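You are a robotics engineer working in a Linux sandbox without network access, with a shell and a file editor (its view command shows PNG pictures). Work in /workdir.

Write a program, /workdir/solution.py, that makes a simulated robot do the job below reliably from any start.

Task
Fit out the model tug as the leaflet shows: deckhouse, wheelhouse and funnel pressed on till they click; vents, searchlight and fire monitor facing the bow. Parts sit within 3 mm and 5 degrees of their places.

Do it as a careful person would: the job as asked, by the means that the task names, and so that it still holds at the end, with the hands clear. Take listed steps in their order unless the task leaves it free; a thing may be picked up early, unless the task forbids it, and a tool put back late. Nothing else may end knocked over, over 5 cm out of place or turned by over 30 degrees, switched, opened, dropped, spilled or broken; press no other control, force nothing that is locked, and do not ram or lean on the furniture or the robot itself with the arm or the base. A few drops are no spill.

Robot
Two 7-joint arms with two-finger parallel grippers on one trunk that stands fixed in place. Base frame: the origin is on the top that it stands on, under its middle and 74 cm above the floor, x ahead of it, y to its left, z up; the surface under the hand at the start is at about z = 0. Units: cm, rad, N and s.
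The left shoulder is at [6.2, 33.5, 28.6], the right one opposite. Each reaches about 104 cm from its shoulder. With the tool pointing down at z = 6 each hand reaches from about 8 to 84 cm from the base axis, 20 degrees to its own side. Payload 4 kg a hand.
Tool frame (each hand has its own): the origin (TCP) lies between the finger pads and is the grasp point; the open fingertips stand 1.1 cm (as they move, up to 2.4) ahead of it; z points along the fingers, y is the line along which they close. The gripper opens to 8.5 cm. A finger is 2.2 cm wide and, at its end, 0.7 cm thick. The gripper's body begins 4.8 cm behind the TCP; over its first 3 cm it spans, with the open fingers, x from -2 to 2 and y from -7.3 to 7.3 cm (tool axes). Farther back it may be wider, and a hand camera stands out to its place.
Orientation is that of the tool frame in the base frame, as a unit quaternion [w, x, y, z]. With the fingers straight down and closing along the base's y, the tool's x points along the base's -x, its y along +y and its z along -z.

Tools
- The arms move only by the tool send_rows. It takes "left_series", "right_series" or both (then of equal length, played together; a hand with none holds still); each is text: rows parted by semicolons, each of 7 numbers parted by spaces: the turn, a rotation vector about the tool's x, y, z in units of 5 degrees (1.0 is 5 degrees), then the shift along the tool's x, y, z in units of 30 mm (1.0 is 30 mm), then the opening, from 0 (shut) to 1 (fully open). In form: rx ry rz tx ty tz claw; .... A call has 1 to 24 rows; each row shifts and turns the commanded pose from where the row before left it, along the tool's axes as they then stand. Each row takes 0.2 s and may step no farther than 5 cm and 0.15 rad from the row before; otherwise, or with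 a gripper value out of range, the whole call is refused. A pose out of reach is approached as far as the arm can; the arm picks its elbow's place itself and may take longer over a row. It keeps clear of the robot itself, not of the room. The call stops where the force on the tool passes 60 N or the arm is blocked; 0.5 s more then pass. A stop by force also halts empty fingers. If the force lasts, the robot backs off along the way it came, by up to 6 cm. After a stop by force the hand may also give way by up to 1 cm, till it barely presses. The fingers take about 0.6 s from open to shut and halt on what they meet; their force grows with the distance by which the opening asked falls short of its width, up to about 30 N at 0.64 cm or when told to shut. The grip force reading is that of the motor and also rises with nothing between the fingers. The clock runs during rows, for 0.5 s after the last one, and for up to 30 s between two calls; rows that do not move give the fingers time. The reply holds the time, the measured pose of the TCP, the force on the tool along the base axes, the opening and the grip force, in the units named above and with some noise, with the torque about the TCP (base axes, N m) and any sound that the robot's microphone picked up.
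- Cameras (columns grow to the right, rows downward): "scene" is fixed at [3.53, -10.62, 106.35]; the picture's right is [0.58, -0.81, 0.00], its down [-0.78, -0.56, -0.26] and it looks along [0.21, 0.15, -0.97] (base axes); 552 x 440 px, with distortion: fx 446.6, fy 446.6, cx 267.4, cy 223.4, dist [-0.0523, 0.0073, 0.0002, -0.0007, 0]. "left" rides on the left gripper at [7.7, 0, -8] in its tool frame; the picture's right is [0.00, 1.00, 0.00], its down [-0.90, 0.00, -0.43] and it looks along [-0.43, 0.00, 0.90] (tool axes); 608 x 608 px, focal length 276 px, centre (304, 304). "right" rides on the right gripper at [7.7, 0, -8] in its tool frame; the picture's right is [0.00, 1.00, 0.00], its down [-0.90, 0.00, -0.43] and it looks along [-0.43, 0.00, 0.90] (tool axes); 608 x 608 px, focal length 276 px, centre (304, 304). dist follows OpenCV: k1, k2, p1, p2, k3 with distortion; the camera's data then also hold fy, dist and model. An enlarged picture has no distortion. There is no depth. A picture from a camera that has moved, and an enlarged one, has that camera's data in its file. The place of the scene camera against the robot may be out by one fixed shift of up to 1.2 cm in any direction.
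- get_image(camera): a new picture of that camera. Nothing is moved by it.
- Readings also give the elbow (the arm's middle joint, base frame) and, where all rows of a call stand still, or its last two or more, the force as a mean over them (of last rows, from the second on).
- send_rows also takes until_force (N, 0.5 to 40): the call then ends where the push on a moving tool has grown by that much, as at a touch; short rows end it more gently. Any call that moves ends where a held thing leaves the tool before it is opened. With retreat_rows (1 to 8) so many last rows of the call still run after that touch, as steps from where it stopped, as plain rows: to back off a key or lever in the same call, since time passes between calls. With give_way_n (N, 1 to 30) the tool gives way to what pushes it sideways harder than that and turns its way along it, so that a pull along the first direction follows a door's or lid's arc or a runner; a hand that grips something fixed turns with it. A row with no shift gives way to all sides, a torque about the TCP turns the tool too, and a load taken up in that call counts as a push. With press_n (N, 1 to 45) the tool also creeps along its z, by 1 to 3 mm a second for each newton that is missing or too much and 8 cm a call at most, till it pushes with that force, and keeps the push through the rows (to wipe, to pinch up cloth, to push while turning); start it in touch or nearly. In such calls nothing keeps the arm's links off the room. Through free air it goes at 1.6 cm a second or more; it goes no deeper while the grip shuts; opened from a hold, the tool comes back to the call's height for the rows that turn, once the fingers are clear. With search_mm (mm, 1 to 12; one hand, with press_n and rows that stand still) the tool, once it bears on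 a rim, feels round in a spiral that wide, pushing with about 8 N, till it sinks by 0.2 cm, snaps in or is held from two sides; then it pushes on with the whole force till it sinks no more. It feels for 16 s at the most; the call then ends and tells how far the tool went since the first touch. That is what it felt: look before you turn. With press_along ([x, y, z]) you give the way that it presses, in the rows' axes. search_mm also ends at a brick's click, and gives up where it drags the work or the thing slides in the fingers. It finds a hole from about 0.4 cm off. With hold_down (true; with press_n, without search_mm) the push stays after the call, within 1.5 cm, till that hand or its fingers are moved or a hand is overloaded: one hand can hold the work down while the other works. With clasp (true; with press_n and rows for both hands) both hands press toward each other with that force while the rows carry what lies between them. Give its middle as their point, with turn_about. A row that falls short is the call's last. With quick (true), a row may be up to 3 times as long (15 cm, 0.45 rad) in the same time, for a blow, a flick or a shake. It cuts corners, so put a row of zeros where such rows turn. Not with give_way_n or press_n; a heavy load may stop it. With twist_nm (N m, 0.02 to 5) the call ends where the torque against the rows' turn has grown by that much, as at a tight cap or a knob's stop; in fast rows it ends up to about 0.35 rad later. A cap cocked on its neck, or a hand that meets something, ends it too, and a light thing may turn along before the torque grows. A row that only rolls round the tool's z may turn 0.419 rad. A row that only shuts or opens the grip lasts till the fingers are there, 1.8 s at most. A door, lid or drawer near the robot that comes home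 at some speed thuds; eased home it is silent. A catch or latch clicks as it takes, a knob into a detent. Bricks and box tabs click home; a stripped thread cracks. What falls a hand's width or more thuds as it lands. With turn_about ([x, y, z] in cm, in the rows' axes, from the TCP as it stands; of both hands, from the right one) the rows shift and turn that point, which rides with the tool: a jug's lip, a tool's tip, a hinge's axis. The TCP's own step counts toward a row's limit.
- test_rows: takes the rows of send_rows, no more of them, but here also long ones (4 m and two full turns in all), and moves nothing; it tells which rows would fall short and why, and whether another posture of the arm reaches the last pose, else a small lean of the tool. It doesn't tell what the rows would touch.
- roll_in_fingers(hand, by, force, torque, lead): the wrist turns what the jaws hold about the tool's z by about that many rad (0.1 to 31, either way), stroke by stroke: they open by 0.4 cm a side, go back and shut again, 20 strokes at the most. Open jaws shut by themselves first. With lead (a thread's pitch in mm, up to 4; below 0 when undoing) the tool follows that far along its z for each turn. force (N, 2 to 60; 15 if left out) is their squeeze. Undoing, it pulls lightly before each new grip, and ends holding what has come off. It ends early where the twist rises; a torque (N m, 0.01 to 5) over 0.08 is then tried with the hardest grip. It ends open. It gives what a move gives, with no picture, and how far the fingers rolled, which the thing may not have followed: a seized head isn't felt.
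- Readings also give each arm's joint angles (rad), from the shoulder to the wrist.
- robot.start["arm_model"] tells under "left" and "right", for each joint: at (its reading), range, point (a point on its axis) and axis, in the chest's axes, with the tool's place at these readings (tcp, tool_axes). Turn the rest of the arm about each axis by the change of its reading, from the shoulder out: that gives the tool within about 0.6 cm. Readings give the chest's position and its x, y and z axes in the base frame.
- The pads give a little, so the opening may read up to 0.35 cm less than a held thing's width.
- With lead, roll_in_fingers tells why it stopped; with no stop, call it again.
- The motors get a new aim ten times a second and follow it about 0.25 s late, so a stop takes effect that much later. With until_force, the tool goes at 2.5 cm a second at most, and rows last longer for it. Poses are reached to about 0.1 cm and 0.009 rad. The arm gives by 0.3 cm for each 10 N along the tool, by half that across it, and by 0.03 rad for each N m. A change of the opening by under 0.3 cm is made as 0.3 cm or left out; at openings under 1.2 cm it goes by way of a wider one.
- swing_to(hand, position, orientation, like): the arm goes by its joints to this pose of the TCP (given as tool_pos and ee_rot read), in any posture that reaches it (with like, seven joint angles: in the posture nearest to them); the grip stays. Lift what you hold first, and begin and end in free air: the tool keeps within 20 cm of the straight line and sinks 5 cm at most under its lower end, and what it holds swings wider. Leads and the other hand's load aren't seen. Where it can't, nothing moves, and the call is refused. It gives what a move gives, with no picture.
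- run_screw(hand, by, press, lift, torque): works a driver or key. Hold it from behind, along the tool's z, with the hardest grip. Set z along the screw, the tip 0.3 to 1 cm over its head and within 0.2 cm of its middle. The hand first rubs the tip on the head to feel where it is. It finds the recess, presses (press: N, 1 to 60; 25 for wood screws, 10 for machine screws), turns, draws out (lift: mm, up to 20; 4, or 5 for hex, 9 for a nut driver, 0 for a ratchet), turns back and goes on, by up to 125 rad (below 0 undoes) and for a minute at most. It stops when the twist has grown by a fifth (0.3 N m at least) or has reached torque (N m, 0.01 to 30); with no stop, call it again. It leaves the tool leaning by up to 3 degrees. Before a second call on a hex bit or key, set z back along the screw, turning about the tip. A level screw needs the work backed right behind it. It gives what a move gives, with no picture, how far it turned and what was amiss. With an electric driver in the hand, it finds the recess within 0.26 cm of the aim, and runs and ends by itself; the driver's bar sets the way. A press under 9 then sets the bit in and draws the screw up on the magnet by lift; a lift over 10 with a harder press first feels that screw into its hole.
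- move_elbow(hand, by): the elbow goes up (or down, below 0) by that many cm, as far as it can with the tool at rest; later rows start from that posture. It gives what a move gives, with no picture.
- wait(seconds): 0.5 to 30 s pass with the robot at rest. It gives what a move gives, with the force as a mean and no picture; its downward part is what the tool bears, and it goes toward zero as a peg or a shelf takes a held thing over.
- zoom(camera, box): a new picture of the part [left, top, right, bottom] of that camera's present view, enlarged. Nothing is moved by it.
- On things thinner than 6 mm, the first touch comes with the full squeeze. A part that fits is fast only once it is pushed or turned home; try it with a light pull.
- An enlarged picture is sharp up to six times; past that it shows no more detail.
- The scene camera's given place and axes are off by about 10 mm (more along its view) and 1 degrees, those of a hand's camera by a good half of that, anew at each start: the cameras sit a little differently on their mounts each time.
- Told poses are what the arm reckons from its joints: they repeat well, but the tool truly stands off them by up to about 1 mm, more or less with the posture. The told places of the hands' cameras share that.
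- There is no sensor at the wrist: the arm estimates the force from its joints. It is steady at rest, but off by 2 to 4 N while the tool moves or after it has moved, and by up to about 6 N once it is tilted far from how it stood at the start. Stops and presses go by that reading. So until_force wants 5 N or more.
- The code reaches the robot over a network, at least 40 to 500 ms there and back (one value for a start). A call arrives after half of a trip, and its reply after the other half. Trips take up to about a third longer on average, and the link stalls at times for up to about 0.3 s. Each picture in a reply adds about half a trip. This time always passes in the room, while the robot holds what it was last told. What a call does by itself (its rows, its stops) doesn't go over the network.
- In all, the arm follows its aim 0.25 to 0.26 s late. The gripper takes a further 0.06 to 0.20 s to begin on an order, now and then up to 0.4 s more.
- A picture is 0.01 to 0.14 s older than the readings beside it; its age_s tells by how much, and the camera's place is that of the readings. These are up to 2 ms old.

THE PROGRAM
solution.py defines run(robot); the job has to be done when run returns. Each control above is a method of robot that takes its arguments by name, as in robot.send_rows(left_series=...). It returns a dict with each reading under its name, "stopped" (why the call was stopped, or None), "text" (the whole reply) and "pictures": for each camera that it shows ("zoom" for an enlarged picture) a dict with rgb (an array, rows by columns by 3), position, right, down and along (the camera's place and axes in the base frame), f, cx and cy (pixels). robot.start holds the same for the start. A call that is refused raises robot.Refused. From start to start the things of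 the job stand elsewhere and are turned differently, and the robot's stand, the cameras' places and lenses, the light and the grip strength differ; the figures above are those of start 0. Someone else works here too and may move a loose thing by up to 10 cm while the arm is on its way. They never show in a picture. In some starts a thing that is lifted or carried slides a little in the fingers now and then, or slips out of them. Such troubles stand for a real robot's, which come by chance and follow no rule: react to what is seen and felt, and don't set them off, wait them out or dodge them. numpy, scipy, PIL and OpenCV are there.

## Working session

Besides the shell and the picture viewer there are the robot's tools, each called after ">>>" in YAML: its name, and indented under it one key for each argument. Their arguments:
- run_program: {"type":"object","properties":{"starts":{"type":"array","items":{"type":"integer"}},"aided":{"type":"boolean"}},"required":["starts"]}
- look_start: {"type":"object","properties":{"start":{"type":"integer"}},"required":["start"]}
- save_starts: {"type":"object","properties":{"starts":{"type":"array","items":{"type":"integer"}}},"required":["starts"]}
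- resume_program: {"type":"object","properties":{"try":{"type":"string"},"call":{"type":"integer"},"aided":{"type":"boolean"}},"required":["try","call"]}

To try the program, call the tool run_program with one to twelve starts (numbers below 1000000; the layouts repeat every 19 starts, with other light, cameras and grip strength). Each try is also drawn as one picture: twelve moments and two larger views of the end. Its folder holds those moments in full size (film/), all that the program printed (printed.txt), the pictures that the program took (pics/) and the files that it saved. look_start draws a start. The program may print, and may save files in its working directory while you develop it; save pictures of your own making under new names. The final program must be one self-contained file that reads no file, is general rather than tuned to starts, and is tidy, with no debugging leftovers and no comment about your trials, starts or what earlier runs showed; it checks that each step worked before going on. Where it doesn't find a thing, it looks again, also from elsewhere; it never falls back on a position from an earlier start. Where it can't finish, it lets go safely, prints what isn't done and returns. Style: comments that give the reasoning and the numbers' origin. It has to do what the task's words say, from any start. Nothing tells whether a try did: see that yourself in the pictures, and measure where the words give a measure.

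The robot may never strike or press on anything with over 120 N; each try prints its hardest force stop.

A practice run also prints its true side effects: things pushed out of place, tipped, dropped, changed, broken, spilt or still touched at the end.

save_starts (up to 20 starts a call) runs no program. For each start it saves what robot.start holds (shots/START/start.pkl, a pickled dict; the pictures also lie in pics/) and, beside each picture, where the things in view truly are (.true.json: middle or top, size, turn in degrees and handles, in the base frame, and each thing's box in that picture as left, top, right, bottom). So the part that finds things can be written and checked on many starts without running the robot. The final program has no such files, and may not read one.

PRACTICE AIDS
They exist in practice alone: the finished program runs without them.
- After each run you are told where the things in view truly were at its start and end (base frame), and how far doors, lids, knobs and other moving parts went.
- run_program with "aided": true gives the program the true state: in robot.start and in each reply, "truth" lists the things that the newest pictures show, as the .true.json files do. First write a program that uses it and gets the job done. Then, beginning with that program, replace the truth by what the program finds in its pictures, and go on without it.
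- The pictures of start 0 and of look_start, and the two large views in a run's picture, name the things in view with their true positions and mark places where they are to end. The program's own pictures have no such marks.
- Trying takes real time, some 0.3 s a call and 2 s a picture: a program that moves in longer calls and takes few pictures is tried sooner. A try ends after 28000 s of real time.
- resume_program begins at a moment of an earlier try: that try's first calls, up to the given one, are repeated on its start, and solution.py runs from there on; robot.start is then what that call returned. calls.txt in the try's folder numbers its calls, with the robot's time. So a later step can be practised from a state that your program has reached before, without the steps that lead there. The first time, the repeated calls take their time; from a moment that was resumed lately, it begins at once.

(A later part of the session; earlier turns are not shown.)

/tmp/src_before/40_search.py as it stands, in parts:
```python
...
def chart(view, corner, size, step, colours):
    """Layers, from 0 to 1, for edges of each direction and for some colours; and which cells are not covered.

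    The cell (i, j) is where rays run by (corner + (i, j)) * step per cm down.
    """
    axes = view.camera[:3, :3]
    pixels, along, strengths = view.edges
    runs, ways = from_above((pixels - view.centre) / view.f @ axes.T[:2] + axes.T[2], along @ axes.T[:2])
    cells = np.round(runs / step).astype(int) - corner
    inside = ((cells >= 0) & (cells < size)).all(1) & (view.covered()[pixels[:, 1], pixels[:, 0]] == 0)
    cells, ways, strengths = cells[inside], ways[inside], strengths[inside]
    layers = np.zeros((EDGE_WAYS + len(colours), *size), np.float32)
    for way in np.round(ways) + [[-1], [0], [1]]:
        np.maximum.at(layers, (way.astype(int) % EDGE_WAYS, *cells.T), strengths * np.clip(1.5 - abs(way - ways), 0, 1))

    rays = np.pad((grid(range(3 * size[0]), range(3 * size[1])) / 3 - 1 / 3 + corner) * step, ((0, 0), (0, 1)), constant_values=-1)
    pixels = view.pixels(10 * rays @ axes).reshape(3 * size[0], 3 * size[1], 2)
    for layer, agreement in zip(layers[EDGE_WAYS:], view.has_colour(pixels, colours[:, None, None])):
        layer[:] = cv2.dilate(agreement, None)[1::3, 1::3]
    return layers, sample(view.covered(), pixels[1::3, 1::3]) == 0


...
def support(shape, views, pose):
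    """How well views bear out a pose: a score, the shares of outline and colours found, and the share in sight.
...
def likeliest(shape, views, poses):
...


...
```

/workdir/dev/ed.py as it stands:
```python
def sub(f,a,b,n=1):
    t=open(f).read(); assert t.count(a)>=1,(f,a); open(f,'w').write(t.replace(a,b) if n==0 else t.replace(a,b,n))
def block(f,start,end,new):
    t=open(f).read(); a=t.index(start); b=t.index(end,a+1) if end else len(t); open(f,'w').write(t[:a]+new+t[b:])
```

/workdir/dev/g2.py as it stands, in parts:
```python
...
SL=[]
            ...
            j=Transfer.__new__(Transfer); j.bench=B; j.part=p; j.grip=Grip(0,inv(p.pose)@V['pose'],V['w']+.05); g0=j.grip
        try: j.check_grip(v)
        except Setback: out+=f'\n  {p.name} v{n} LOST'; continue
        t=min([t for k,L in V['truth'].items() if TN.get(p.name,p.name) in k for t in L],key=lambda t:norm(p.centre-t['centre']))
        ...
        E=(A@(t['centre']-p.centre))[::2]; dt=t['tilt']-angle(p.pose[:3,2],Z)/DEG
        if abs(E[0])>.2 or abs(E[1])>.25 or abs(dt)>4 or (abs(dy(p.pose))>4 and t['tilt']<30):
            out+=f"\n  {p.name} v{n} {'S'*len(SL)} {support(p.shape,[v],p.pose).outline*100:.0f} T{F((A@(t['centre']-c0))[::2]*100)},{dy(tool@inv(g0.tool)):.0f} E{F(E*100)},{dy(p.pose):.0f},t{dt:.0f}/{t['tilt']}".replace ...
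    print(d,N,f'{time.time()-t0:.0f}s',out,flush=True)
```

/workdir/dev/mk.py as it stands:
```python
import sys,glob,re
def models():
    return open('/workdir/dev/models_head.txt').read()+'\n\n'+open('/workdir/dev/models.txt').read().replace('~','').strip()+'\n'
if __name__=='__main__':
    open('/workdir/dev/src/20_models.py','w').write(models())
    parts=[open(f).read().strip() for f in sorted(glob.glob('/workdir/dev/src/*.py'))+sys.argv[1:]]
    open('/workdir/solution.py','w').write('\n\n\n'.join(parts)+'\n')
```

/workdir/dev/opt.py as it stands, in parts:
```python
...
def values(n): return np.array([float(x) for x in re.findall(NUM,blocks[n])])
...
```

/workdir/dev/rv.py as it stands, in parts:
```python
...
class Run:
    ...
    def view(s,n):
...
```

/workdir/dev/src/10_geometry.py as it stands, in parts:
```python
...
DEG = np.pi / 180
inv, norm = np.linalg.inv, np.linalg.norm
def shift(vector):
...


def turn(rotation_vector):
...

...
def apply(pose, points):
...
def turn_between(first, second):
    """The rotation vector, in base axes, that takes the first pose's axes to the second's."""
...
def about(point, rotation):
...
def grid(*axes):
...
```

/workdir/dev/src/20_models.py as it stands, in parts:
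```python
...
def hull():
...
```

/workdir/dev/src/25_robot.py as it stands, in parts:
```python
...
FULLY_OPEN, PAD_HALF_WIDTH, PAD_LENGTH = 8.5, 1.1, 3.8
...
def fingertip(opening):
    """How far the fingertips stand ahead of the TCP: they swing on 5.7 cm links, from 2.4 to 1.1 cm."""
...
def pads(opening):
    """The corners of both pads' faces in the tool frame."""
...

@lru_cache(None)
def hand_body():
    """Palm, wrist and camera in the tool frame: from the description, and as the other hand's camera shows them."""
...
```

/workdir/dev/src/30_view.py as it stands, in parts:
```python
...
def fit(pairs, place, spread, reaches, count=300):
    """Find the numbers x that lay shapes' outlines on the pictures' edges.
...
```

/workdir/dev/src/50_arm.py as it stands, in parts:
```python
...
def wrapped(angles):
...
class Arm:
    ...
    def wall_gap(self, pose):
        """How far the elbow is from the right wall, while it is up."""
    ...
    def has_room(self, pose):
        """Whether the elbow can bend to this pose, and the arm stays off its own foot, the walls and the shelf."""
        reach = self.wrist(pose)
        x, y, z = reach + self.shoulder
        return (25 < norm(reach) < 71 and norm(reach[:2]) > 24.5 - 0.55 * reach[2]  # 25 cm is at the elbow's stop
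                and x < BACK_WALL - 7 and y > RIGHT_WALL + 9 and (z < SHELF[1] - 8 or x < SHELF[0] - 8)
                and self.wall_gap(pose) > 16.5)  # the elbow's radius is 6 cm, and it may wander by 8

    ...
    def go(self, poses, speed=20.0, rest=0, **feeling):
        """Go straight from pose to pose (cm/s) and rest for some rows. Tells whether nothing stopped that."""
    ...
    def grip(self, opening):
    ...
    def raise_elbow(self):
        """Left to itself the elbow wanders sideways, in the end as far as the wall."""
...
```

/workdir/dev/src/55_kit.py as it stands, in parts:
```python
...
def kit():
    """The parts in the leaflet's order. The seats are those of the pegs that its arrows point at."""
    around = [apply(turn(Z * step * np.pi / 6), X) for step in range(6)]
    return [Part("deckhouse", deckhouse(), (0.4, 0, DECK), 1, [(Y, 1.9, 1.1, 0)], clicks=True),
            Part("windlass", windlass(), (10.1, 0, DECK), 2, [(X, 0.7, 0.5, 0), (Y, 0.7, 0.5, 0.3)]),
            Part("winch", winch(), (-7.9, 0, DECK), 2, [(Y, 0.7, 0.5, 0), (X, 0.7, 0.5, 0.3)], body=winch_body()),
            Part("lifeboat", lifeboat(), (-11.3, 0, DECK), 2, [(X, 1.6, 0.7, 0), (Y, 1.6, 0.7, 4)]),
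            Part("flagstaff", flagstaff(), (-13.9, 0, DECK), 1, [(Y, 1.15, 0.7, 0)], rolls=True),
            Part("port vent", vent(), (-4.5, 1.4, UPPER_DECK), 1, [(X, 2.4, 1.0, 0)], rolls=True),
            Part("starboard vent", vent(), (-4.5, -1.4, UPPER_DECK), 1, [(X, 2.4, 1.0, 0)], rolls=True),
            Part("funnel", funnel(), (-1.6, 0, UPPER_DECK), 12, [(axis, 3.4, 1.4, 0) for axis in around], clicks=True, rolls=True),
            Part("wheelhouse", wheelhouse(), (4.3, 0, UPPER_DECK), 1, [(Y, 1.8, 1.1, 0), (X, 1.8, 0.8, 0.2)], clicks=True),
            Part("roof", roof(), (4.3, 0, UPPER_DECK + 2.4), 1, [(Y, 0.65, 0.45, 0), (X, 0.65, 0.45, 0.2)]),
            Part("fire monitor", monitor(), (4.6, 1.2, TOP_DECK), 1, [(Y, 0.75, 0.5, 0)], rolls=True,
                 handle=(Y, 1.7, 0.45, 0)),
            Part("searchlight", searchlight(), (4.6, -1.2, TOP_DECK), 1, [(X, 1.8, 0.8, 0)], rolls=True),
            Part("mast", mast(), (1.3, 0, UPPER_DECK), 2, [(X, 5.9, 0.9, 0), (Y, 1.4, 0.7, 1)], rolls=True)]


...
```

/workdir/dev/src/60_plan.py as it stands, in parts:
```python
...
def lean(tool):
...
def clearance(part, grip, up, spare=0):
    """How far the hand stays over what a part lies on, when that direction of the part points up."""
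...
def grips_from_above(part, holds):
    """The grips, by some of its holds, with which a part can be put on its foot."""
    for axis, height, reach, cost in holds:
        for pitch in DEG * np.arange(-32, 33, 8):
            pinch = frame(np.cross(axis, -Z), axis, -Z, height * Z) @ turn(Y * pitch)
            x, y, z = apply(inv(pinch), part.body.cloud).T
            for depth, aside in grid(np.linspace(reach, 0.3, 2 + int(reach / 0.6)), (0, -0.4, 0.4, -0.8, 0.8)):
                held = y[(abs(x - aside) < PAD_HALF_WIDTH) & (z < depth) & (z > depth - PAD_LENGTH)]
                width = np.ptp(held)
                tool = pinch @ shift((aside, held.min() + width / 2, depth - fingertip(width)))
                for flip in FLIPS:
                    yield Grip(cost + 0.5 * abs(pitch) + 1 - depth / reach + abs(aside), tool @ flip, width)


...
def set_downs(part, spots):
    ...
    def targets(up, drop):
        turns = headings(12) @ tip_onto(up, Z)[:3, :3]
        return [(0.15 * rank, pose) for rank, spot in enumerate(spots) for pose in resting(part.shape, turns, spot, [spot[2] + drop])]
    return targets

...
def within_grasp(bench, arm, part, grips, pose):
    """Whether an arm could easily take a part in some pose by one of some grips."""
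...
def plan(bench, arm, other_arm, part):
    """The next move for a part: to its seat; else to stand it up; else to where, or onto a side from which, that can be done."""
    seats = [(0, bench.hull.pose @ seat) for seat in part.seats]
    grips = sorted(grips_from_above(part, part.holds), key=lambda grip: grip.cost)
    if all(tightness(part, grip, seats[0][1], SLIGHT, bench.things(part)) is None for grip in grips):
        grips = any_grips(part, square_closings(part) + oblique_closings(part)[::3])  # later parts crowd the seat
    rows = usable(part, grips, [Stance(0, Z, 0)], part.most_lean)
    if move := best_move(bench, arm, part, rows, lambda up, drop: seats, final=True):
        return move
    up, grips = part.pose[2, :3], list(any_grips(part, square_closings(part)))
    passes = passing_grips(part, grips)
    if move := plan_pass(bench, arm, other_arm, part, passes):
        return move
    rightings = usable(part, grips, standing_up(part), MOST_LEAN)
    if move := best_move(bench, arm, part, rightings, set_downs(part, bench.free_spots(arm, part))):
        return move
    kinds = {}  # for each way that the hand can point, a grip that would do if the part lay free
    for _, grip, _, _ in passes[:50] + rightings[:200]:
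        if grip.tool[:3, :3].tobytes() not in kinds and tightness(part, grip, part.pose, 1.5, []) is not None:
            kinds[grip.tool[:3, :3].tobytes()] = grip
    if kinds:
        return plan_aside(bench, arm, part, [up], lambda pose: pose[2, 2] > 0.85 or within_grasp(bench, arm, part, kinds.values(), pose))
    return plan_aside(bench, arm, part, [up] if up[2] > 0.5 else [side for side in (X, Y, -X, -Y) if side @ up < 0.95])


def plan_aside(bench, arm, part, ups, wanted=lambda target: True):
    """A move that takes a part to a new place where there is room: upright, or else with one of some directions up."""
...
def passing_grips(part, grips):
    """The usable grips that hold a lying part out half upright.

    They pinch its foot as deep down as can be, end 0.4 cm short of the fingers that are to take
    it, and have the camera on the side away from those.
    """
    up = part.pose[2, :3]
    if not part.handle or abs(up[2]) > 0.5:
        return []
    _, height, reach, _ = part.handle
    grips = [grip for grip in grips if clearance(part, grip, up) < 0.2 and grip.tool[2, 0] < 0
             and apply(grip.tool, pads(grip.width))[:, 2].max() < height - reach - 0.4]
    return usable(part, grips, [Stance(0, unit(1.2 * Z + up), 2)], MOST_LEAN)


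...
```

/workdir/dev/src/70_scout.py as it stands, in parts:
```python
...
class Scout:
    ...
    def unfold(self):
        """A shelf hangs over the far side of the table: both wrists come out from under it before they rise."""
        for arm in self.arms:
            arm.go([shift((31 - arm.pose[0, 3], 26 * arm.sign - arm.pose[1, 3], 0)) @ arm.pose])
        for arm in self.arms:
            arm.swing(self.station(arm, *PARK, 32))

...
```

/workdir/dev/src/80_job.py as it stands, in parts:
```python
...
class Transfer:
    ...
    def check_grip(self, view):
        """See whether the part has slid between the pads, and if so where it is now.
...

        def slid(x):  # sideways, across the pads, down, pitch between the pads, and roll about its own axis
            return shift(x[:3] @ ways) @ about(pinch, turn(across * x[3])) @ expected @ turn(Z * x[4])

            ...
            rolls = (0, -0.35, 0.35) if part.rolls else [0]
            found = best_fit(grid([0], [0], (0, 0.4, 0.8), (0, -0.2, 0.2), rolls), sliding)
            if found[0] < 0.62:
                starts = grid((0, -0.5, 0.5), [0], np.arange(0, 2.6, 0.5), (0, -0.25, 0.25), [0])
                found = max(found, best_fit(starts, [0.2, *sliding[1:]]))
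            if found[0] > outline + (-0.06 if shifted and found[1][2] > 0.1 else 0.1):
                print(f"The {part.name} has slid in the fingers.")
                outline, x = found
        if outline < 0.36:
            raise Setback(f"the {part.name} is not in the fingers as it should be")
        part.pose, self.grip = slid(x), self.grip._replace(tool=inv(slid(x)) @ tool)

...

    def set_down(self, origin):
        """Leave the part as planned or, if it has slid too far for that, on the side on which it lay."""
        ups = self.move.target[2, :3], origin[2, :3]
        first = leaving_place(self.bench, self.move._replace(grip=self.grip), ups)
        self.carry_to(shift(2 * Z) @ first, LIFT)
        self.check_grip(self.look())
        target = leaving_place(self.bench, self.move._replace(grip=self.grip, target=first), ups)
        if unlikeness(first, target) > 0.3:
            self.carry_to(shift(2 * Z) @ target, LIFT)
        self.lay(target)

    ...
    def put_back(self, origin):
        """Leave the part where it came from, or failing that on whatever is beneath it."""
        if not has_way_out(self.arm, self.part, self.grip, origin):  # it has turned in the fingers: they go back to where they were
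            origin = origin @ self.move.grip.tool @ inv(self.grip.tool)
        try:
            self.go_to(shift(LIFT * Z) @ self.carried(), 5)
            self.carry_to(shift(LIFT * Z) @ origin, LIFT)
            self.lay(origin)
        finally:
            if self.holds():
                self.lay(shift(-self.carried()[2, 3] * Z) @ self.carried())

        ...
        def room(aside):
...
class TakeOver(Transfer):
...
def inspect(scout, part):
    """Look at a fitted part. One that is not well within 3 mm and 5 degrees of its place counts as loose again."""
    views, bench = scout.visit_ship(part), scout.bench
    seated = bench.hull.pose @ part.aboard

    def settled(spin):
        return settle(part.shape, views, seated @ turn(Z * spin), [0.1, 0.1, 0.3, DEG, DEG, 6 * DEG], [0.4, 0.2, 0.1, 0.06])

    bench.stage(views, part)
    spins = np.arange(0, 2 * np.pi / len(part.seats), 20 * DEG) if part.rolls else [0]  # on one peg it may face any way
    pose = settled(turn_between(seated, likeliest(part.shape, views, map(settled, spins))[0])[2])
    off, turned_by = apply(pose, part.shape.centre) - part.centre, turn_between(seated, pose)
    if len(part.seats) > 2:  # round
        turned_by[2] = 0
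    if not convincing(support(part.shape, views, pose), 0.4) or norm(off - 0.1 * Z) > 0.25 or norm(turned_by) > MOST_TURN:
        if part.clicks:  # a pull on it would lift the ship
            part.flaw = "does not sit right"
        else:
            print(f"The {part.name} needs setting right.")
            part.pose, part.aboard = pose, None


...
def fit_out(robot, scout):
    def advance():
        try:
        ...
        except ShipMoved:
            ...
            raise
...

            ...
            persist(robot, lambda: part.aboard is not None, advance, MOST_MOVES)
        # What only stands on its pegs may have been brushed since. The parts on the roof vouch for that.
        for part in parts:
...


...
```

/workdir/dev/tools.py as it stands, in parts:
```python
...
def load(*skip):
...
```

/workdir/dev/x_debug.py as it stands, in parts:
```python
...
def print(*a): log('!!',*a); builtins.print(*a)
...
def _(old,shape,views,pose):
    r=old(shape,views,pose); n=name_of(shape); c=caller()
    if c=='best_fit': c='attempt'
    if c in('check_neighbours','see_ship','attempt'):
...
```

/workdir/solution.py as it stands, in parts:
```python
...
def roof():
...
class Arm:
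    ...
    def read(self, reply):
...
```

```bash
cd /workdir/dev && export OMP_NUM_THREADS=1 && cat > /tmp/e.py <<'E'
from ed import *
f='src/80_job.py'
block(f,'        def slid(x):  # sideways','        if outline < 0.36:',
'''        def slid(x):  # sideways, across the pads and down; lean across the pads, pitch between them, roll about its own axis
            return shift(x[:3] @ ways) @ about(pinch, turn(x[3:5] @ ways[:2])) @ expected @ turn(Z * x[5])

        def merit(x):  # the share of the outline seen; less for a big change, and none where the pads could not be holding it
            held = pinched(apply(inv(tool) @ slid(x), part.body.cloud), 0, fingertip(self.grip.width))
            if norm(x[2:]) > 0.01 and (len(held) == 0 or np.ptp(held) < self.arm.width - 0.2):
                return 0
            return support(part.shape, [view], slid(x)).outline - 0.03 * norm(x[:3]) - 0.2 * abs(x[4])

        def best_fit(starts, spread):
            fits = [start + fit([(part.shape, view)], lambda x: [inv(view.camera) @ slid(start + x)], spread, [0.3, 0.2, 0.1, 0.06])
                    for start in starts]
            return max((merit(x), tuple(x)) for x in fits)

        still, sliding = np.zeros((1, 6)), [0.01, 0.05, 0.4, 2 * DEG, 6 * DEG, 8 * DEG if part.rolls else 1e-4]
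        outline, x = best_fit(still, [0.1, 0.1, 1e-3, 1e-4, 1e-4, 1e-4])
        shifted = abs(x[0]) > 0.12
        if shifted or outline < max(0.62, best_fit(still, sliding)[0] - 0.12):
            rolls = (0, -0.35, 0.35) if part.rolls else [0]
            found = best_fit(grid([0], [0], (0, 0.4, 0.8), [0], (0, -0.2, 0.2), rolls), sliding)
            if found[0] < 0.6:
                starts = grid((0, -0.5, 0.5), [0], np.arange(0, 2.6, 0.5), [0], (0, -0.25, 0.25), [0])
                found = max(found, best_fit(starts, [0.2, *sliding[1:]]))
            if found[0] > outline + (-0.07 if shifted and found[1][2] > 0.1 else 0.08):
                print(f"The {part.name} has slid in the fingers.")
                outline, x = found
''')
sub(f,'''    pose = settled(turn_between(seated, likeliest(part.shape, views, map(settled, spins))[0])[2])
''','''    spin = turn_between(seated, likeliest(part.shape, views, map(settled, spins))[0])[2]
    pose = settled(wrapped(ways * spin) / ways)
''')
sub(f,"    seated = bench.hull.pose @ part.aboard\n","    seated, ways = bench.hull.pose @ part.aboard, len(part.seats)\n")
sub(f,"2 * np.pi / len(part.seats), 20 * DEG)","2 * np.pi / ways, 20 * DEG)")
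sub(f,"    if len(part.seats) > 2:  # round","    if ways > 2:  # round")
f='src/25_robot.py'
sub(f,'''@lru_cache(None)
def hand_body():''','''def pinched(points, middle, tip):
    """The y of those points that lie between pads with their middle at some x and their tip at some z."""
    x, y, z = points.T
    return y[(abs(x - middle) < PAD_HALF_WIDTH) & (z < tip) & (z > tip - PAD_LENGTH)]


@lru_cache(None)
def hand_body():''')
f='src/60_plan.py'
sub(f,"            x, y, z = apply(inv(pinch), part.body.cloud).T\n","            points = apply(inv(pinch), part.body.cloud)\n")
sub(f,"held = y[(abs(x - aside) < PAD_HALF_WIDTH) & (z < depth) & (z > depth - PAD_LENGTH)]","held = pinched(points, aside, depth)")
f='src/50_arm.py'
sub(f,"and self.wall_gap(pose) > 16.5)  # the elbow's radius is 6 cm, and it may wander by 8","and self.wall_gap(pose) > 13.5)  # the elbow's radius is 6 cm, and it may wander by 7")
f='src/70_scout.py'
sub(f,'''        for arm in self.arms:
            arm.go([shift((31''','''        for arm in self.arms:
            arm.raise_elbow()
            arm.go([shift((31''')
sub('g2.py',"        try: j.check_grip(v)\n","        j.arm=type('A',(),dict(width=V['w']))\n        try: j.check_grip(v)\n")
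sub('g2.py',"if abs(E[0])>.2 or abs(E[1])>.25 or abs(dt)>4 or","NS+=len(SL)\n        if abs(E[0]+.1)>.25 or abs(E[1])>.25 or abs(dt)>4 or")
sub('g2.py',"N=0; t0","N=NS=0; t0"); sub('g2.py',"print(d,N,","print(d,N,NS,")
sub('x_debug.py',"if c=='best_fit': c='attempt'","if c in('best_fit','merit'): c='attempt'")
E
PYTHONPATH=$PYTHONPATH:. python3 /tmp/e.py; (timeout 560 python3 g2.py $(sed -n '1~2p' /tmp/runs.txt) > /tmp/g2c.txt 2>&1 & timeout 560 python3 g2.py $(sed -n '2~2p' /tmp/runs.txt) > /tmp/g2d.txt 2>&1; wait); cat /tmp/g2c.txt /tmp/g2d.txt | cut -c1-90
```

```text
021_start266 46 5 10s 
  windlass v29 S 48 T530,287,-19 E508,304,-20,t-107/22
021_start268 45 2 7s 
021_start270 47 3 9s 
  winch v48  83 T-30,3,0 E-45,3,0,t0/0
  winch v49  77 T-31,-2,0 E-45,-2,0,t1/1
021_start272 39 0 4s 
022_start274 47 10 16s 
  lifeboat v66  81 T-13,17,0 E15,17,0,t0/0
  flagstaff v76 S 82 T6,8,-18 E7,14,-22,t0/2
  flagstaff v77  66 T1,10,-18 E3,16,-21,t1/3
  fire monitor v172 S 70 T-21,-23,22 E10,2,-8,t3/9
022_start276 45 2 8s 
022_start278 45 1 7s 
  lifeboat v73  86 T-3,2,0 E19,5,0,t1/29
023_start280 45 2 6s 
  port vent v69  69 T24,29,8 E23,29,8,t1/53
  port vent v70 S 71 T27,29,8 E26,28,12,t0/53
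  port vent v76  72 T-7,-12,1 E-16,-12,1,t4/95
023_start282 44 4 13s 
  lifeboat v50 S 59 T-17,-16,-1 E-45,-41,-1,t8/14
  lifeboat v51  59 T-9,-8,0 E-37,-32,0,t9/14
023_start284 55 5 13s 
  port vent v110 S 90 T4,-18,-1 E5,11,0,t8/93
  port vent v111  68 T2,-17,-1 E5,12,0,t7/95
  mast v229 S 66 T2,2,1 E12,4,-10,t-1/1
029_start297 50 3 10s 
  lifeboat v80  90 T-4,4,-1 E17,6,-1,t0/20
029_start303 22 2 4s 
  flagstaff v90 S 86 T-16,-6,-8 E-19,8,-8,t0/3
  flagstaff v91  78 T-10,-9,-8 E-12,5,-8,t-1/2
  flagstaff v92  78 T-6,-10,-9 E-14,1,-8,t-2/28
029_start312 55 4 14s 
021_start267 43 2 7s 
021_start269 43 3 7s 
  mast v155  66 T2,-1,-4 E0,-1,-4,t0/0
021_start271 52 2 10s 
  mast v181 S 67 T-6,355,0 E18,38,1,t-1/0
  mast v188  63 T-2,2,-5 E0,2,-5,t0/0
  mast v189  63 T-8,1,-4 E-6,1,-4,t0/0
022_start273 43 0 4s 
022_start275 39 0 4s 
022_start277 41 2 6s 
  winch v44  75 T-28,-2,1 E-36,-3,1,t4/26
022_start279 52 4 8s 
  flagstaff v96  72 T-5,12,-21 E-12,-28,-1,t-1/1
023_start281 45 0 6s 
023_start283 43 3 9s 
  lifeboat v56 S 77 T-15,-4,0 E19,17,0,t0/1
  lifeboat v57  81 T-15,-1,0 E19,20,0,t0/1
  lifeboat v58  77 T-12,-7,0 E22,15,0,t0/1
023_start293 60 14 28s 
  flagstaff v75 S 78 T7,41,-3 E5,-1,-1,t4/104
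  flagstaff v82 S 85 T-7,8,2 E-11,9,-16,t-1/3
  port vent v99  76 T-18,5,-7 E-12,5,-7,t3/3
  port vent v106 S 87 T25,6,0 E11,26,-3,t-5/5
  port vent v107  78 T27,7,0 E10,23,-3,t5/5
  fire monitor v193 LOST
  fire monitor v214  81 T1,-36,1 E3,-31,-4,t7/7
  fire monitor v225 S 66 T11,-7,2 E-6,-33,2,t6/101
  fire monitor v226  75 T-4,-25,0 E-32,-11,4,t6/17
  fire monitor v233  77 T13,-17,0 E16,10,0,t0/91
  fire monitor v239 S 82 T-32,-13,2 E-57,-5,2,t-1/108
  fire monitor v240  81 T24,-28,-14 E25,-55,-3,t1/2
  fire monitor v251  72 T-38,-6,-1 E-15,-6,-1,t5/98
  fire monitor v252  75 T-1,-38,-4 E-2,-14,-4,t5/5
  fire monitor v259  77 T0,-21,-2 E5,-1,-2,t5/5
  fire monitor v270  80 T3,-29,-4 E2,-4,-4,t5/5
029_start302 51 4 19s 
  fire monitor v126 S 43 T-2,-11,-7 E-16,-17,-9,t11/12
  fire monitor v127 LOST
  fire monitor v144  70 T25,9,-1 E25,8,-1,t-1/37
029_start309 51 0 5s 
```

```bash
cd /workdir/dev && export OMP_NUM_THREADS=1 && cat > /tmp/e.py <<'E'
from ed import *
f='src/60_plan.py'
sub(f,'''    They pinch its foot as deep down as can be, end 0.4 cm short of the fingers that are to take
    it, and have the camera on the side away from those.''','''    They pinch its foot from straight above and as deep down as can be, end 0.4 cm short of the
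    fingers that are to take it, and have the camera on the side away from those.''')
sub(f,'''    grips = [grip for grip in grips if clearance(part, grip, up) < 0.2 and grip.tool[2, 0] < 0
             and apply(grip.tool, pads(grip.width))[:, 2].max() < height - reach - 0.4]''','''    grips = [grip for grip in grips if lean(part.pose @ grip.tool) < 4 * DEG and clearance(part, grip, up) < 0.2
             and apply(grip.tool, pads(grip.width))[:, 2].max() < height - reach - 0.4 and grip.tool[2, 0] < 0]''')
E
PYTHONPATH=$PYTHONPATH:. python3 /tmp/e.py; python3 mk.py; ./lg ../runs/029_start303 170 | awk '/PLAN lifeboat/{f=1} f' | grep -v "others\|ship True" | head -14;  ./lg ../runs/029_start312 190 | grep -a -B3 -A2 "Setback" | grep -v "others\|ship True"| cut -c1-170
```

```text
PLAN lifeboat left 9s at 756s #353 final=False w=5.00 y=[0 -1. 0] tip=[-0.34 0 1.16] lean 24->24 spare 1.5 take=[17.77 26.56 2.47] leave=[45.32 29.56 2.48]
 take lifeboat v[55] -8:34/31/100 c=[17.04 26.49 0.87] t79 y3 TRUE d=[0.2 0 0.] t80 y-177
!! Setback: the lifeboat does not lie as it did.
 found lifeboat v[56, 58] 7:88/76/100 low 0.20 c=[17.19 26.45 1.07] t80 y3 TRUE d=[0 0.1 -0.2] t80 y-177
PLAN aside lifeboat left 10s at 800s #379 final=False w=5.00 y=[0 -1. 0] tip=[-0.34 0 1.16] lean 24->24 spare 1.5 take=[17.74 26.51 2.47] leave=[45.32 29.56 2.47]
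PLAN lifeboat left 11s at 800s #379 final=False w=5.00 y=[0 -1. 0] tip=[-0.34 0 1.16] lean 24->24 spare 1.5 take=[17.74 26.51 2.47] leave=[45.32 29.56 2.47]
 take lifeboat v[60] -9:29/26/100 c=[17.01 26.52 0.88] t80 y3 TRUE d=[0.2 0 0.] t80 y-177
!! Setback: the lifeboat does not lie as it did.
 found lifeboat v[61, 63] 7:90/74/100 low 0.15 c=[17.19 26.47 1.03] t80 y3 TRUE d=[0 0 -0.1] t80 y-177
PLAN aside lifeboat left 10s at 840s #403 final=False w=5.00 y=[0 1. 0.] tip=[-0.44 0 2.46] lean 32->32 spare 1.5 take=[16.73 26.48 2.47] leave=[45. 29.39 2.47]
PLAN lifeboat left 11s at 840s #403 final=False w=5.00 y=[0 1. 0.] tip=[-0.44 0 2.46] lean 32->32 spare 1.5 take=[16.73 26.48 2.47] leave=[45. 29.39 2.47]
 take lifeboat v[65] 6:88/89/100 c=[17.18 26.51 0.88] t80 y3 TRUE d=[0 0 0.] t80 y-177
 go grip #414 t=595 p=[16.87 26.47 2.49] F=[0 -1. -2.] w=4.99 
 grip v66 80 89 [-0.02 -0.01 -0.01] [0 0 0.] w=4.99 t80 y4 TRUE d=[0 0 0.] t80 y-169
 go grip #426 t=697 p=[28.5 25.16 4.1] F=[1. -1. 0.] w=1.08 
 grip v66 66 75 [-0.1 0.01 0.01] [0 0 0] w=1.08 t0 y-91 TRUE d=[0 0 0.] t1 y-90
 go follow #430 t=703 p=[33.96 19.53 14.16] F=[0 1. 1.] w=0.0 heard: thud row 10 : the held thing left the tool
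!! Setback: the flagstaff slipped out of the fingers.
 found flagstaff v[67, 68] 4:72/94/100 low 0.10 c=[33.58 20.76 2.84] t0 y-105 TRUE d=[0 0 -0.1] t0 y-104
--
 take port vent v[83] 5:93/93/100 c=[42.39 20.18 0.64] t88 y15 TRUE d=[0 0.1 0] t89 y15
 go grip #533 t=859 p=[42.7 19.37 2.76] F=[2. 0 4.] w=1.28 
 go go_to #534 t=861 p=[42.64 19.37 6.19] F=[3. 0 -1.] w=0.0 row 5 : the held thing left the tool
!! Setback: the port vent slipped out of the fingers.
 found port vent v[84, 85] 3:54/99/100 low 0.02 c=[45.05 18.86 0.67] t87 y109 TRUE d=[0 0.1 -0.1] t86 y103
--
!! The funnel has slid in the fingers.
 grip v136 73 85 85 82 85 61 62 61 85 [0 -0.02 0.02] [-5.1 2.3 -16.6] w=2.56 t2 y13 TRUE d=[0.2 0 0.1] t0 y-130
 go follow #836 t=1309 p=[29.99 26.89 17.91] F=[1. 1. 0] w=0.0 heard: thud row 8 : the held thing left the tool
!! Setback: the funnel slipped out of the fingers.
 found funnel v[137, 138] 14:86/66/100 low 1.01 c=[28.72 28.8 3.3] t0 y58 TRUE d=[0.1 0.1 -0.1] t0 y-130
--
 ** MOVED #934 brown wheelhouse [42.4, -17.1, 2.4] y51 t0 -> [40.2, -21.7, 2.4] y57 t0
 ** MOVED #935 brown wheelhouse [40.2, -21.7, 2.4] y57 t0 -> [39.8, -22.5, 2.4] y58 t0
 take wheelhouse v[153] -28:2/20/100 c=[42.11 -17.28 2.41] t0 y53 TRUE d=[-2.3 -5.2 0] t0 y58
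!! Setback: the wheelhouse does not lie as it did.
 found wheelhouse v[154, 156] -7:14/66/75 low 0.88 c=[39.52 -20.77 3.55] t109 y178 TRUE d=[0.3 -1.7 -1.1] t0 y58
```

```bash
cd /workdir/dev && export OMP_NUM_THREADS=1 && (timeout 570 python3 p1.py 0 2 4 6 8 10 12 14 16 18 > /tmp/p1e.txt 2>&1 & timeout 570 python3 p1.py 17 1 3 5 7 9 11 13 15 > /tmp/p1f.txt 2>&1; wait); cat /tmp/p1e.txt /tmp/p1f.txt | sed -E 's/ [a-z ]{4,5}\([xy]~?[tT]?\)[tT]?\)? / /g; s/ [a-z]{4,5} ?\([xy]~?(0,0[tT])?\) / /g; s/ [a-z]{4,5} ?\([xy]~?(0,0[tT])?\) / /g' | cut -c1-260; awk 'length>130{print FILENAME": "FNR": "length}' src/*.py; grep -n -i -E "#.*(trial|start [0-9]|earlier run|was seen|debug|todo|used to|turned out|observed)" ../solution.py; head -32 ../solution.py
```

```text
0: windl<115>(y~24,24 33s)<115>(y48,47)(x) winch<104>(y24,38 18s)(y) lifeb<25>(x25,0 18s) flags(y8,8) port (y24,24)(x) starb(y24,24)(x) funne(y~16,16) wheel(x8,8) fire (y32,32) searc(x16,16)  90s
2: deckh<9>(y9,0) windl<24>(x18,39)(x) winch(y24,24) lifeb(x8,8 10s) flags(y8,8) port <90>(x~48,42)(x) starb(y~20,20 96s)(x) roof<21>(x13,8)  119s
4: windl(x8,8) winch(y16,16t 12s)(y) lifeb(x16,16) flags(y24,24) starb(y32,32)(x8,8) funne<92>(x~24,24)<92>(x~48,44 d0.1)(x) wheel(x8,8) fire (y8,8) searc(x24,24)  40s
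6: windl<25>(x11,16) winch(y32,32) lifeb<6>(x9,8) flags(y8,8) funne(x~16,16) wheel(x8,8) roof<17>(x6,16)  12s
8: deckh<8>(y8,0) winch<23>(x16,39)(y) lifeb(y32,32) flags(y8,8) port <82>(x~40,42)(x) funne(x~16,16) roof<16>(y13,8) fire <91>(x~8,8)<91>(x~0,51 d0.6)(y)  13s
10: windl(x8,8) winch(y48,48 17s)(y) lifeb(x24,24) flags(x16,16)(y8,8) port (x8,8) starb(x8,8) funne(y8,8) wheel<22>(y22,0) fire (y8,8) searc(x24,24)  33s
12: winch(y0,0 10s)(y) lifeb<81>(y8,47)(x0,0 9s) flags(y16,16) port (x16,16) funne(x16,16) wheel(x8,8) roof(y24,24) fire (y8,8) searc(x24,24)  29s
14: windl<24>(x18,16) winch(y8,8) lifeb(x0,0 11s) flags(y8,8) port <58>(x~16,16 25s)<58>(x28,32) starb(x16,16) fire (y8,8) mast(x8,8)  44s
16: deckh<8>(y8,0) windl(x8,8) winch(y24,24) lifeb(x8,8 9s) flags(y8,8) fire (y)(y) mast(x8,8)  23s
18: deckh<7>(y7,0) winch<18>(x42,52)(y) lifeb<80>(y24,24)<80>(y24,46)(x0,0 13s) flags(y24,24) port <90>(x~0,0 9s)<90>(x~40,50)(x) funne<89>(z8,8 17s)<89>(x40,49)(y~) wheel<21>(y29,16) mast<93>(y40,40)<93>(y40,53)(x)  69s
17: windl<28>(y18,31)(x) winch(y16,16) lifeb(y24,24t) flags(y8,8) starb(x24,24) fire (y32,32) searc(y24,24)(x)  15s
1: lifeb(x8,8 11s) flags(y8,8) starb(x24,24) funne<92>(x~8,8)<92>(x41,52)(x~) searc(x24,24) mast(x8,8)  29s
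3: windl<29>(x24,8) winch(y8,8) lifeb(x0,0 10s) flags(y8,8) port <90>(z24,24T)<90>(x~40,50)(x) roof<19>(y7,16)  24s
5: windl(x16,16) winch(y)(y) lifeb(x0,0 22s) flags(y8,8) port (x8,8T) starb<86>(y24,24 9s)<86>(y48,38 d0.1)(x) funne<90>(z8,8 12s)<90>(y~56,34)(x~) roof<18>(x18,0) mast<93>(y8,8)<93>(y48,45)(x)  70s
7: windl(x8,8) winch(y8,8) lifeb(x16,16) flags(y8,8) funne(x~16,16) searc<89>(z1,1)<89>(x32,57)(x)  15s
9: winch(y8,8) lifeb(x8,8 12s) flags(y8,8) starb(x16,16) roof(y8,8) fire (y16,16)  21s
11: windl(x16,16) winch<24>(y~30,30 64s)(y) lifeb(x0,0 10s) flags(y8,8) port (x16,16) starb(x8,8) roof<19>(y19,0) fire (y32,32)  83s
13: windl(x8,8) winch(y8,8 10s)(y) flags(x16,16)(y8,8) port (x24,24) funne(y~8,8) fire (y)(y) mast(y8,8 9s)(x)  40s
15: winch(x0,0 9s)(y) lifeb<80>(y40,40)(x0,0 29s) flags(y16,16) funne(y~8,8) fire (y)(y) searc(x8,8)  54s
src/40_search.py: 31: 131
src/55_kit.py: 62: 131
src/60_plan.py: 269: 134
src/60_plan.py: 313: 137
src/80_job.py: 123: 132
src/80_job.py: 181: 132
"""Fits out the model tug, part by part in the leaflet's order.

All things are found by laying solid models of them on the edges and colours in the hand cameras'
pictures; each camera is first calibrated on the hull and a board. A part that cannot be fitted as
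it lies is stood up, or moved to where there is room. It is watched in the fingers, lined up in a
view that shows both it and its pegs, threaded on by feel, pressed home and inspected. When a step
fails, the part is put down, looked for again and planned for anew.

The file goes from the ground up: poses, shapes, the kit, the robot's shape, pictures, finding
things, arms, what is where, choosing a grip, getting about, handling a part, and the job.
"""

import heapq
import itertools
from collections import Counter, namedtuple
from functools import cached_property, lru_cache

import cv2
import numpy as np
from numpy.lib.stride_tricks import sliding_window_view
from scipy.sparse import csr_matrix
from scipy.spatial import ConvexHull
from scipy.spatial.distance import cdist
from scipy.spatial.transform import Rotation

# ---------------------------------------------------------------- poses
# A pose is a 4 x 4 matrix. Lengths are in cm and angles in rad.

X, Y, Z = np.eye(3)
DEG = np.pi / 180
inv, norm = np.linalg.inv, np.linalg.norm
```

```bash
cd /workdir/dev && export OMP_NUM_THREADS=1 && grep -h "^2:" /tmp/p1[a-d].txt | grep -o "starb[^ ]*\( [0-9]*s)[^ ]*\)\?"; grep -a -h "PLAN.*starb" ../runs/0*_start{192,211,268}/log.txt 2>/dev/null | cut -c1-170; cat > /tmp/e.py <<'E'
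from ed import *
sub('src/40_search.py','''    rays = np.pad((grid(range(3 * size[0]), range(3 * size[1])) / 3 - 1 / 3 + corner) * step, ((0, 0), (0, 1)), constant_values=-1)
''','''    thirds = grid(range(3 * size[0]), range(3 * size[1])) / 3 - 1 / 3
    rays = np.pad((thirds + corner) * step, ((0, 0), (0, 1)), constant_values=-1)
''')
sub('src/55_kit.py','for axis in around], clicks=True, rolls=True),','for axis in around],\n                 clicks=True, rolls=True),')
f='src/60_plan.py'
sub(f,'''        return plan_aside(bench, arm, part, [up], lambda pose: pose[2, 2] > 0.85 or within_grasp(bench, arm, part, kinds.values(), pose))''','''        return plan_aside(bench, arm, part, [up],
                          lambda pose: pose[2, 2] > 0.85 or within_grasp(bench, arm, part, kinds.values(), pose))''')
sub(f,'''        return [(0.15 * rank, pose) for rank, spot in enumerate(spots) for pose in''','''        return [(0.15 * rank, pose) for rank, spot in enumerate(spots)
                for pose in''')
f='src/80_job.py'
sub(f,'''            fits = [start + fit([(part.shape, view)], lambda x: [inv(view.camera) @ slid(start + x)], spread, [0.3, 0.2, 0.1, 0.06])
                    for start in starts]''','''            fits = [start + fit([(part.shape, view)], lambda x: [inv(view.camera) @ slid(start + x)], spread,
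                                [0.3, 0.2, 0.1, 0.06]) for start in starts]''')
sub(f,'''origin):  # it has turned in the fingers: they go back to where they were
''','''origin):
            # It has turned in the fingers: they go back to where they were.
''')
sub(f,"The parts on the roof vouch for that.","The parts on the roof vouch for the roof.")
sub('src/10_geometry.py','''it lies is stood up, or moved to where there is room. It is watched in the fingers, lined up in a
view that shows both it and its pegs, threaded on by feel, pressed home and inspected. When a step
fails, the part is put down, looked for again and planned for anew.''','''it lies is stood up, if need be by way of the other hand, or moved to where there is room. It is
watched in the fingers, lined up in a view that shows both it and its pegs, threaded on by feel,
pressed home and inspected. When a step fails, the part is put down, looked for again and planned
for anew.''')
E
PYTHONPATH=$PYTHONPATH:. python3 /tmp/e.py; python3 mk.py; python3 -m pyflakes ../solution.py 2>&1 | head; python3 -c "
import runpy,pickle
g=runpy.run_path('/workdir/solution.py'); S=pickle.load(open('/workdir/shots/304/start.pkl','rb'))
print([g['colour_cast'](S['pictures'][s]['rgb']) for s in ('left','right')])"; sed -n '/^def inspect/,/^def next_move/p' ../solution.py; wc ../solution.py
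```

```text
starb(y~20,20 23s)(x)
starb(y~20,20 68s)(x)
PLAN aside starboard vent left 53s at 1431s #599 final=False w=1.48 y=[-0.07  0.95  0.31] tip=[0.07 0.21 1.64] lean 18->18 spare 1.5 take=[24.53 36.86  4.82] leave=[43.43
PLAN  starboard vent left 67s at 1431s #599 final=False w=1.48 y=[-0.07  0.95  0.31] tip=[0.07 0.21 1.64] lean 18->18 spare 1.5 take=[24.53 36.86  4.82] leave=[43.43 31.3
PLAN  starboard vent left 2s at 1489s #635 final=True w=1.31 y=[-1. -0.  0.] tip=[0.06 0.   1.4 ] lean 0->0 spare 1.5 take=[43.03 30.92  4.7 ] leave=[29.85 -5.23 12.4 ]
PLAN aside starboard vent left 29s at 1238s #614 final=False w=1.47 y=[-0.08  0.95  0.31] tip=[0.07 0.2  1.64] lean 18->18 spare 1.5 take=[24.57 36.8   4.82] leave=[43.43
PLAN  starboard vent left 34s at 1238s #614 final=False w=1.47 y=[-0.08  0.95  0.31] tip=[0.07 0.2  1.64] lean 18->18 spare 1.5 take=[24.57 36.8   4.82] leave=[43.43 31.3
PLAN  starboard vent left 2s at 1298s #649 final=True w=1.31 y=[-1. -0.  0.] tip=[0.06 0.   1.4 ] lean 0->0 spare 1.5 take=[43.13 30.9   4.7 ] leave=[29.89 -5.29 12.4 ]
python3.13: No module named pyflakes
[array([0.96183205, 1.0224215 , 1.0134048 ], dtype=float32), array([0.7364975, 1.0479451, 1.2135524], dtype=float32)]
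def inspect(scout, part):
    """Look at a fitted part. One that is not well within 3 mm and 5 degrees of its place counts as loose again."""
    views, bench = scout.visit_ship(part), scout.bench
    seated, ways = bench.hull.pose @ part.aboard, len(part.seats)

    def settled(spin):
        return settle(part.shape, views, seated @ turn(Z * spin), [0.1, 0.1, 0.3, DEG, DEG, 6 * DEG], [0.4, 0.2, 0.1, 0.06])

    bench.stage(views, part)
    spins = np.arange(0, 2 * np.pi / ways, 20 * DEG) if part.rolls else [0]  # on one peg it may face any way
    spin = turn_between(seated, likeliest(part.shape, views, map(settled, spins))[0])[2]
    pose = settled(wrapped(ways * spin) / ways)
    off, turned_by = apply(pose, part.shape.centre) - part.centre, turn_between(seated, pose)
    if ways > 2:  # round
        turned_by[2] = 0
    if not convincing(support(part.shape, views, pose), 0.4) or norm(off - 0.1 * Z) > 0.25 or norm(turned_by) > MOST_TURN:
        if part.clicks:  # a pull on it would lift the ship
            part.flaw = "does not sit right"
        else:
            print(f"The {part.name} needs setting right.")
            part.pose, part.aboard = pose, None


def next_move(scout, part):
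  2357  15619 122739 ../solution.py
```

```bash
cd /workdir/dev && cat > lint.py <<'E'
import ast,symtable,builtins,re
src=open('/workdir/solution.py').read(); T=symtable.symtable(src,'s','exec')
G={s.get_name() for s in T.get_symbols() if s.is_assigned() or s.is_imported() or s.is_namespace()}
def walk(t):
    for s in t.get_symbols():
        if s.is_global() and s.is_referenced() and s.get_name() not in G and not hasattr(builtins,s.get_name()): print('undefined',s.get_name(),t.get_name())
    for c in t.get_children(): walk(c)
walk(T)
names=G|{n.name for n in ast.walk(ast.parse(src)) if isinstance(n,ast.FunctionDef)}
print('unused',[n for n in names if len(re.findall(r'\b'+n+r'\b',src))<2])
E
python3 lint.py; cp ../solution.py /tmp/final_v1.py; rm -rf /tmp/src_v1; cp -r src /tmp/src_v1
```

```text
undefined self top
unused []
```

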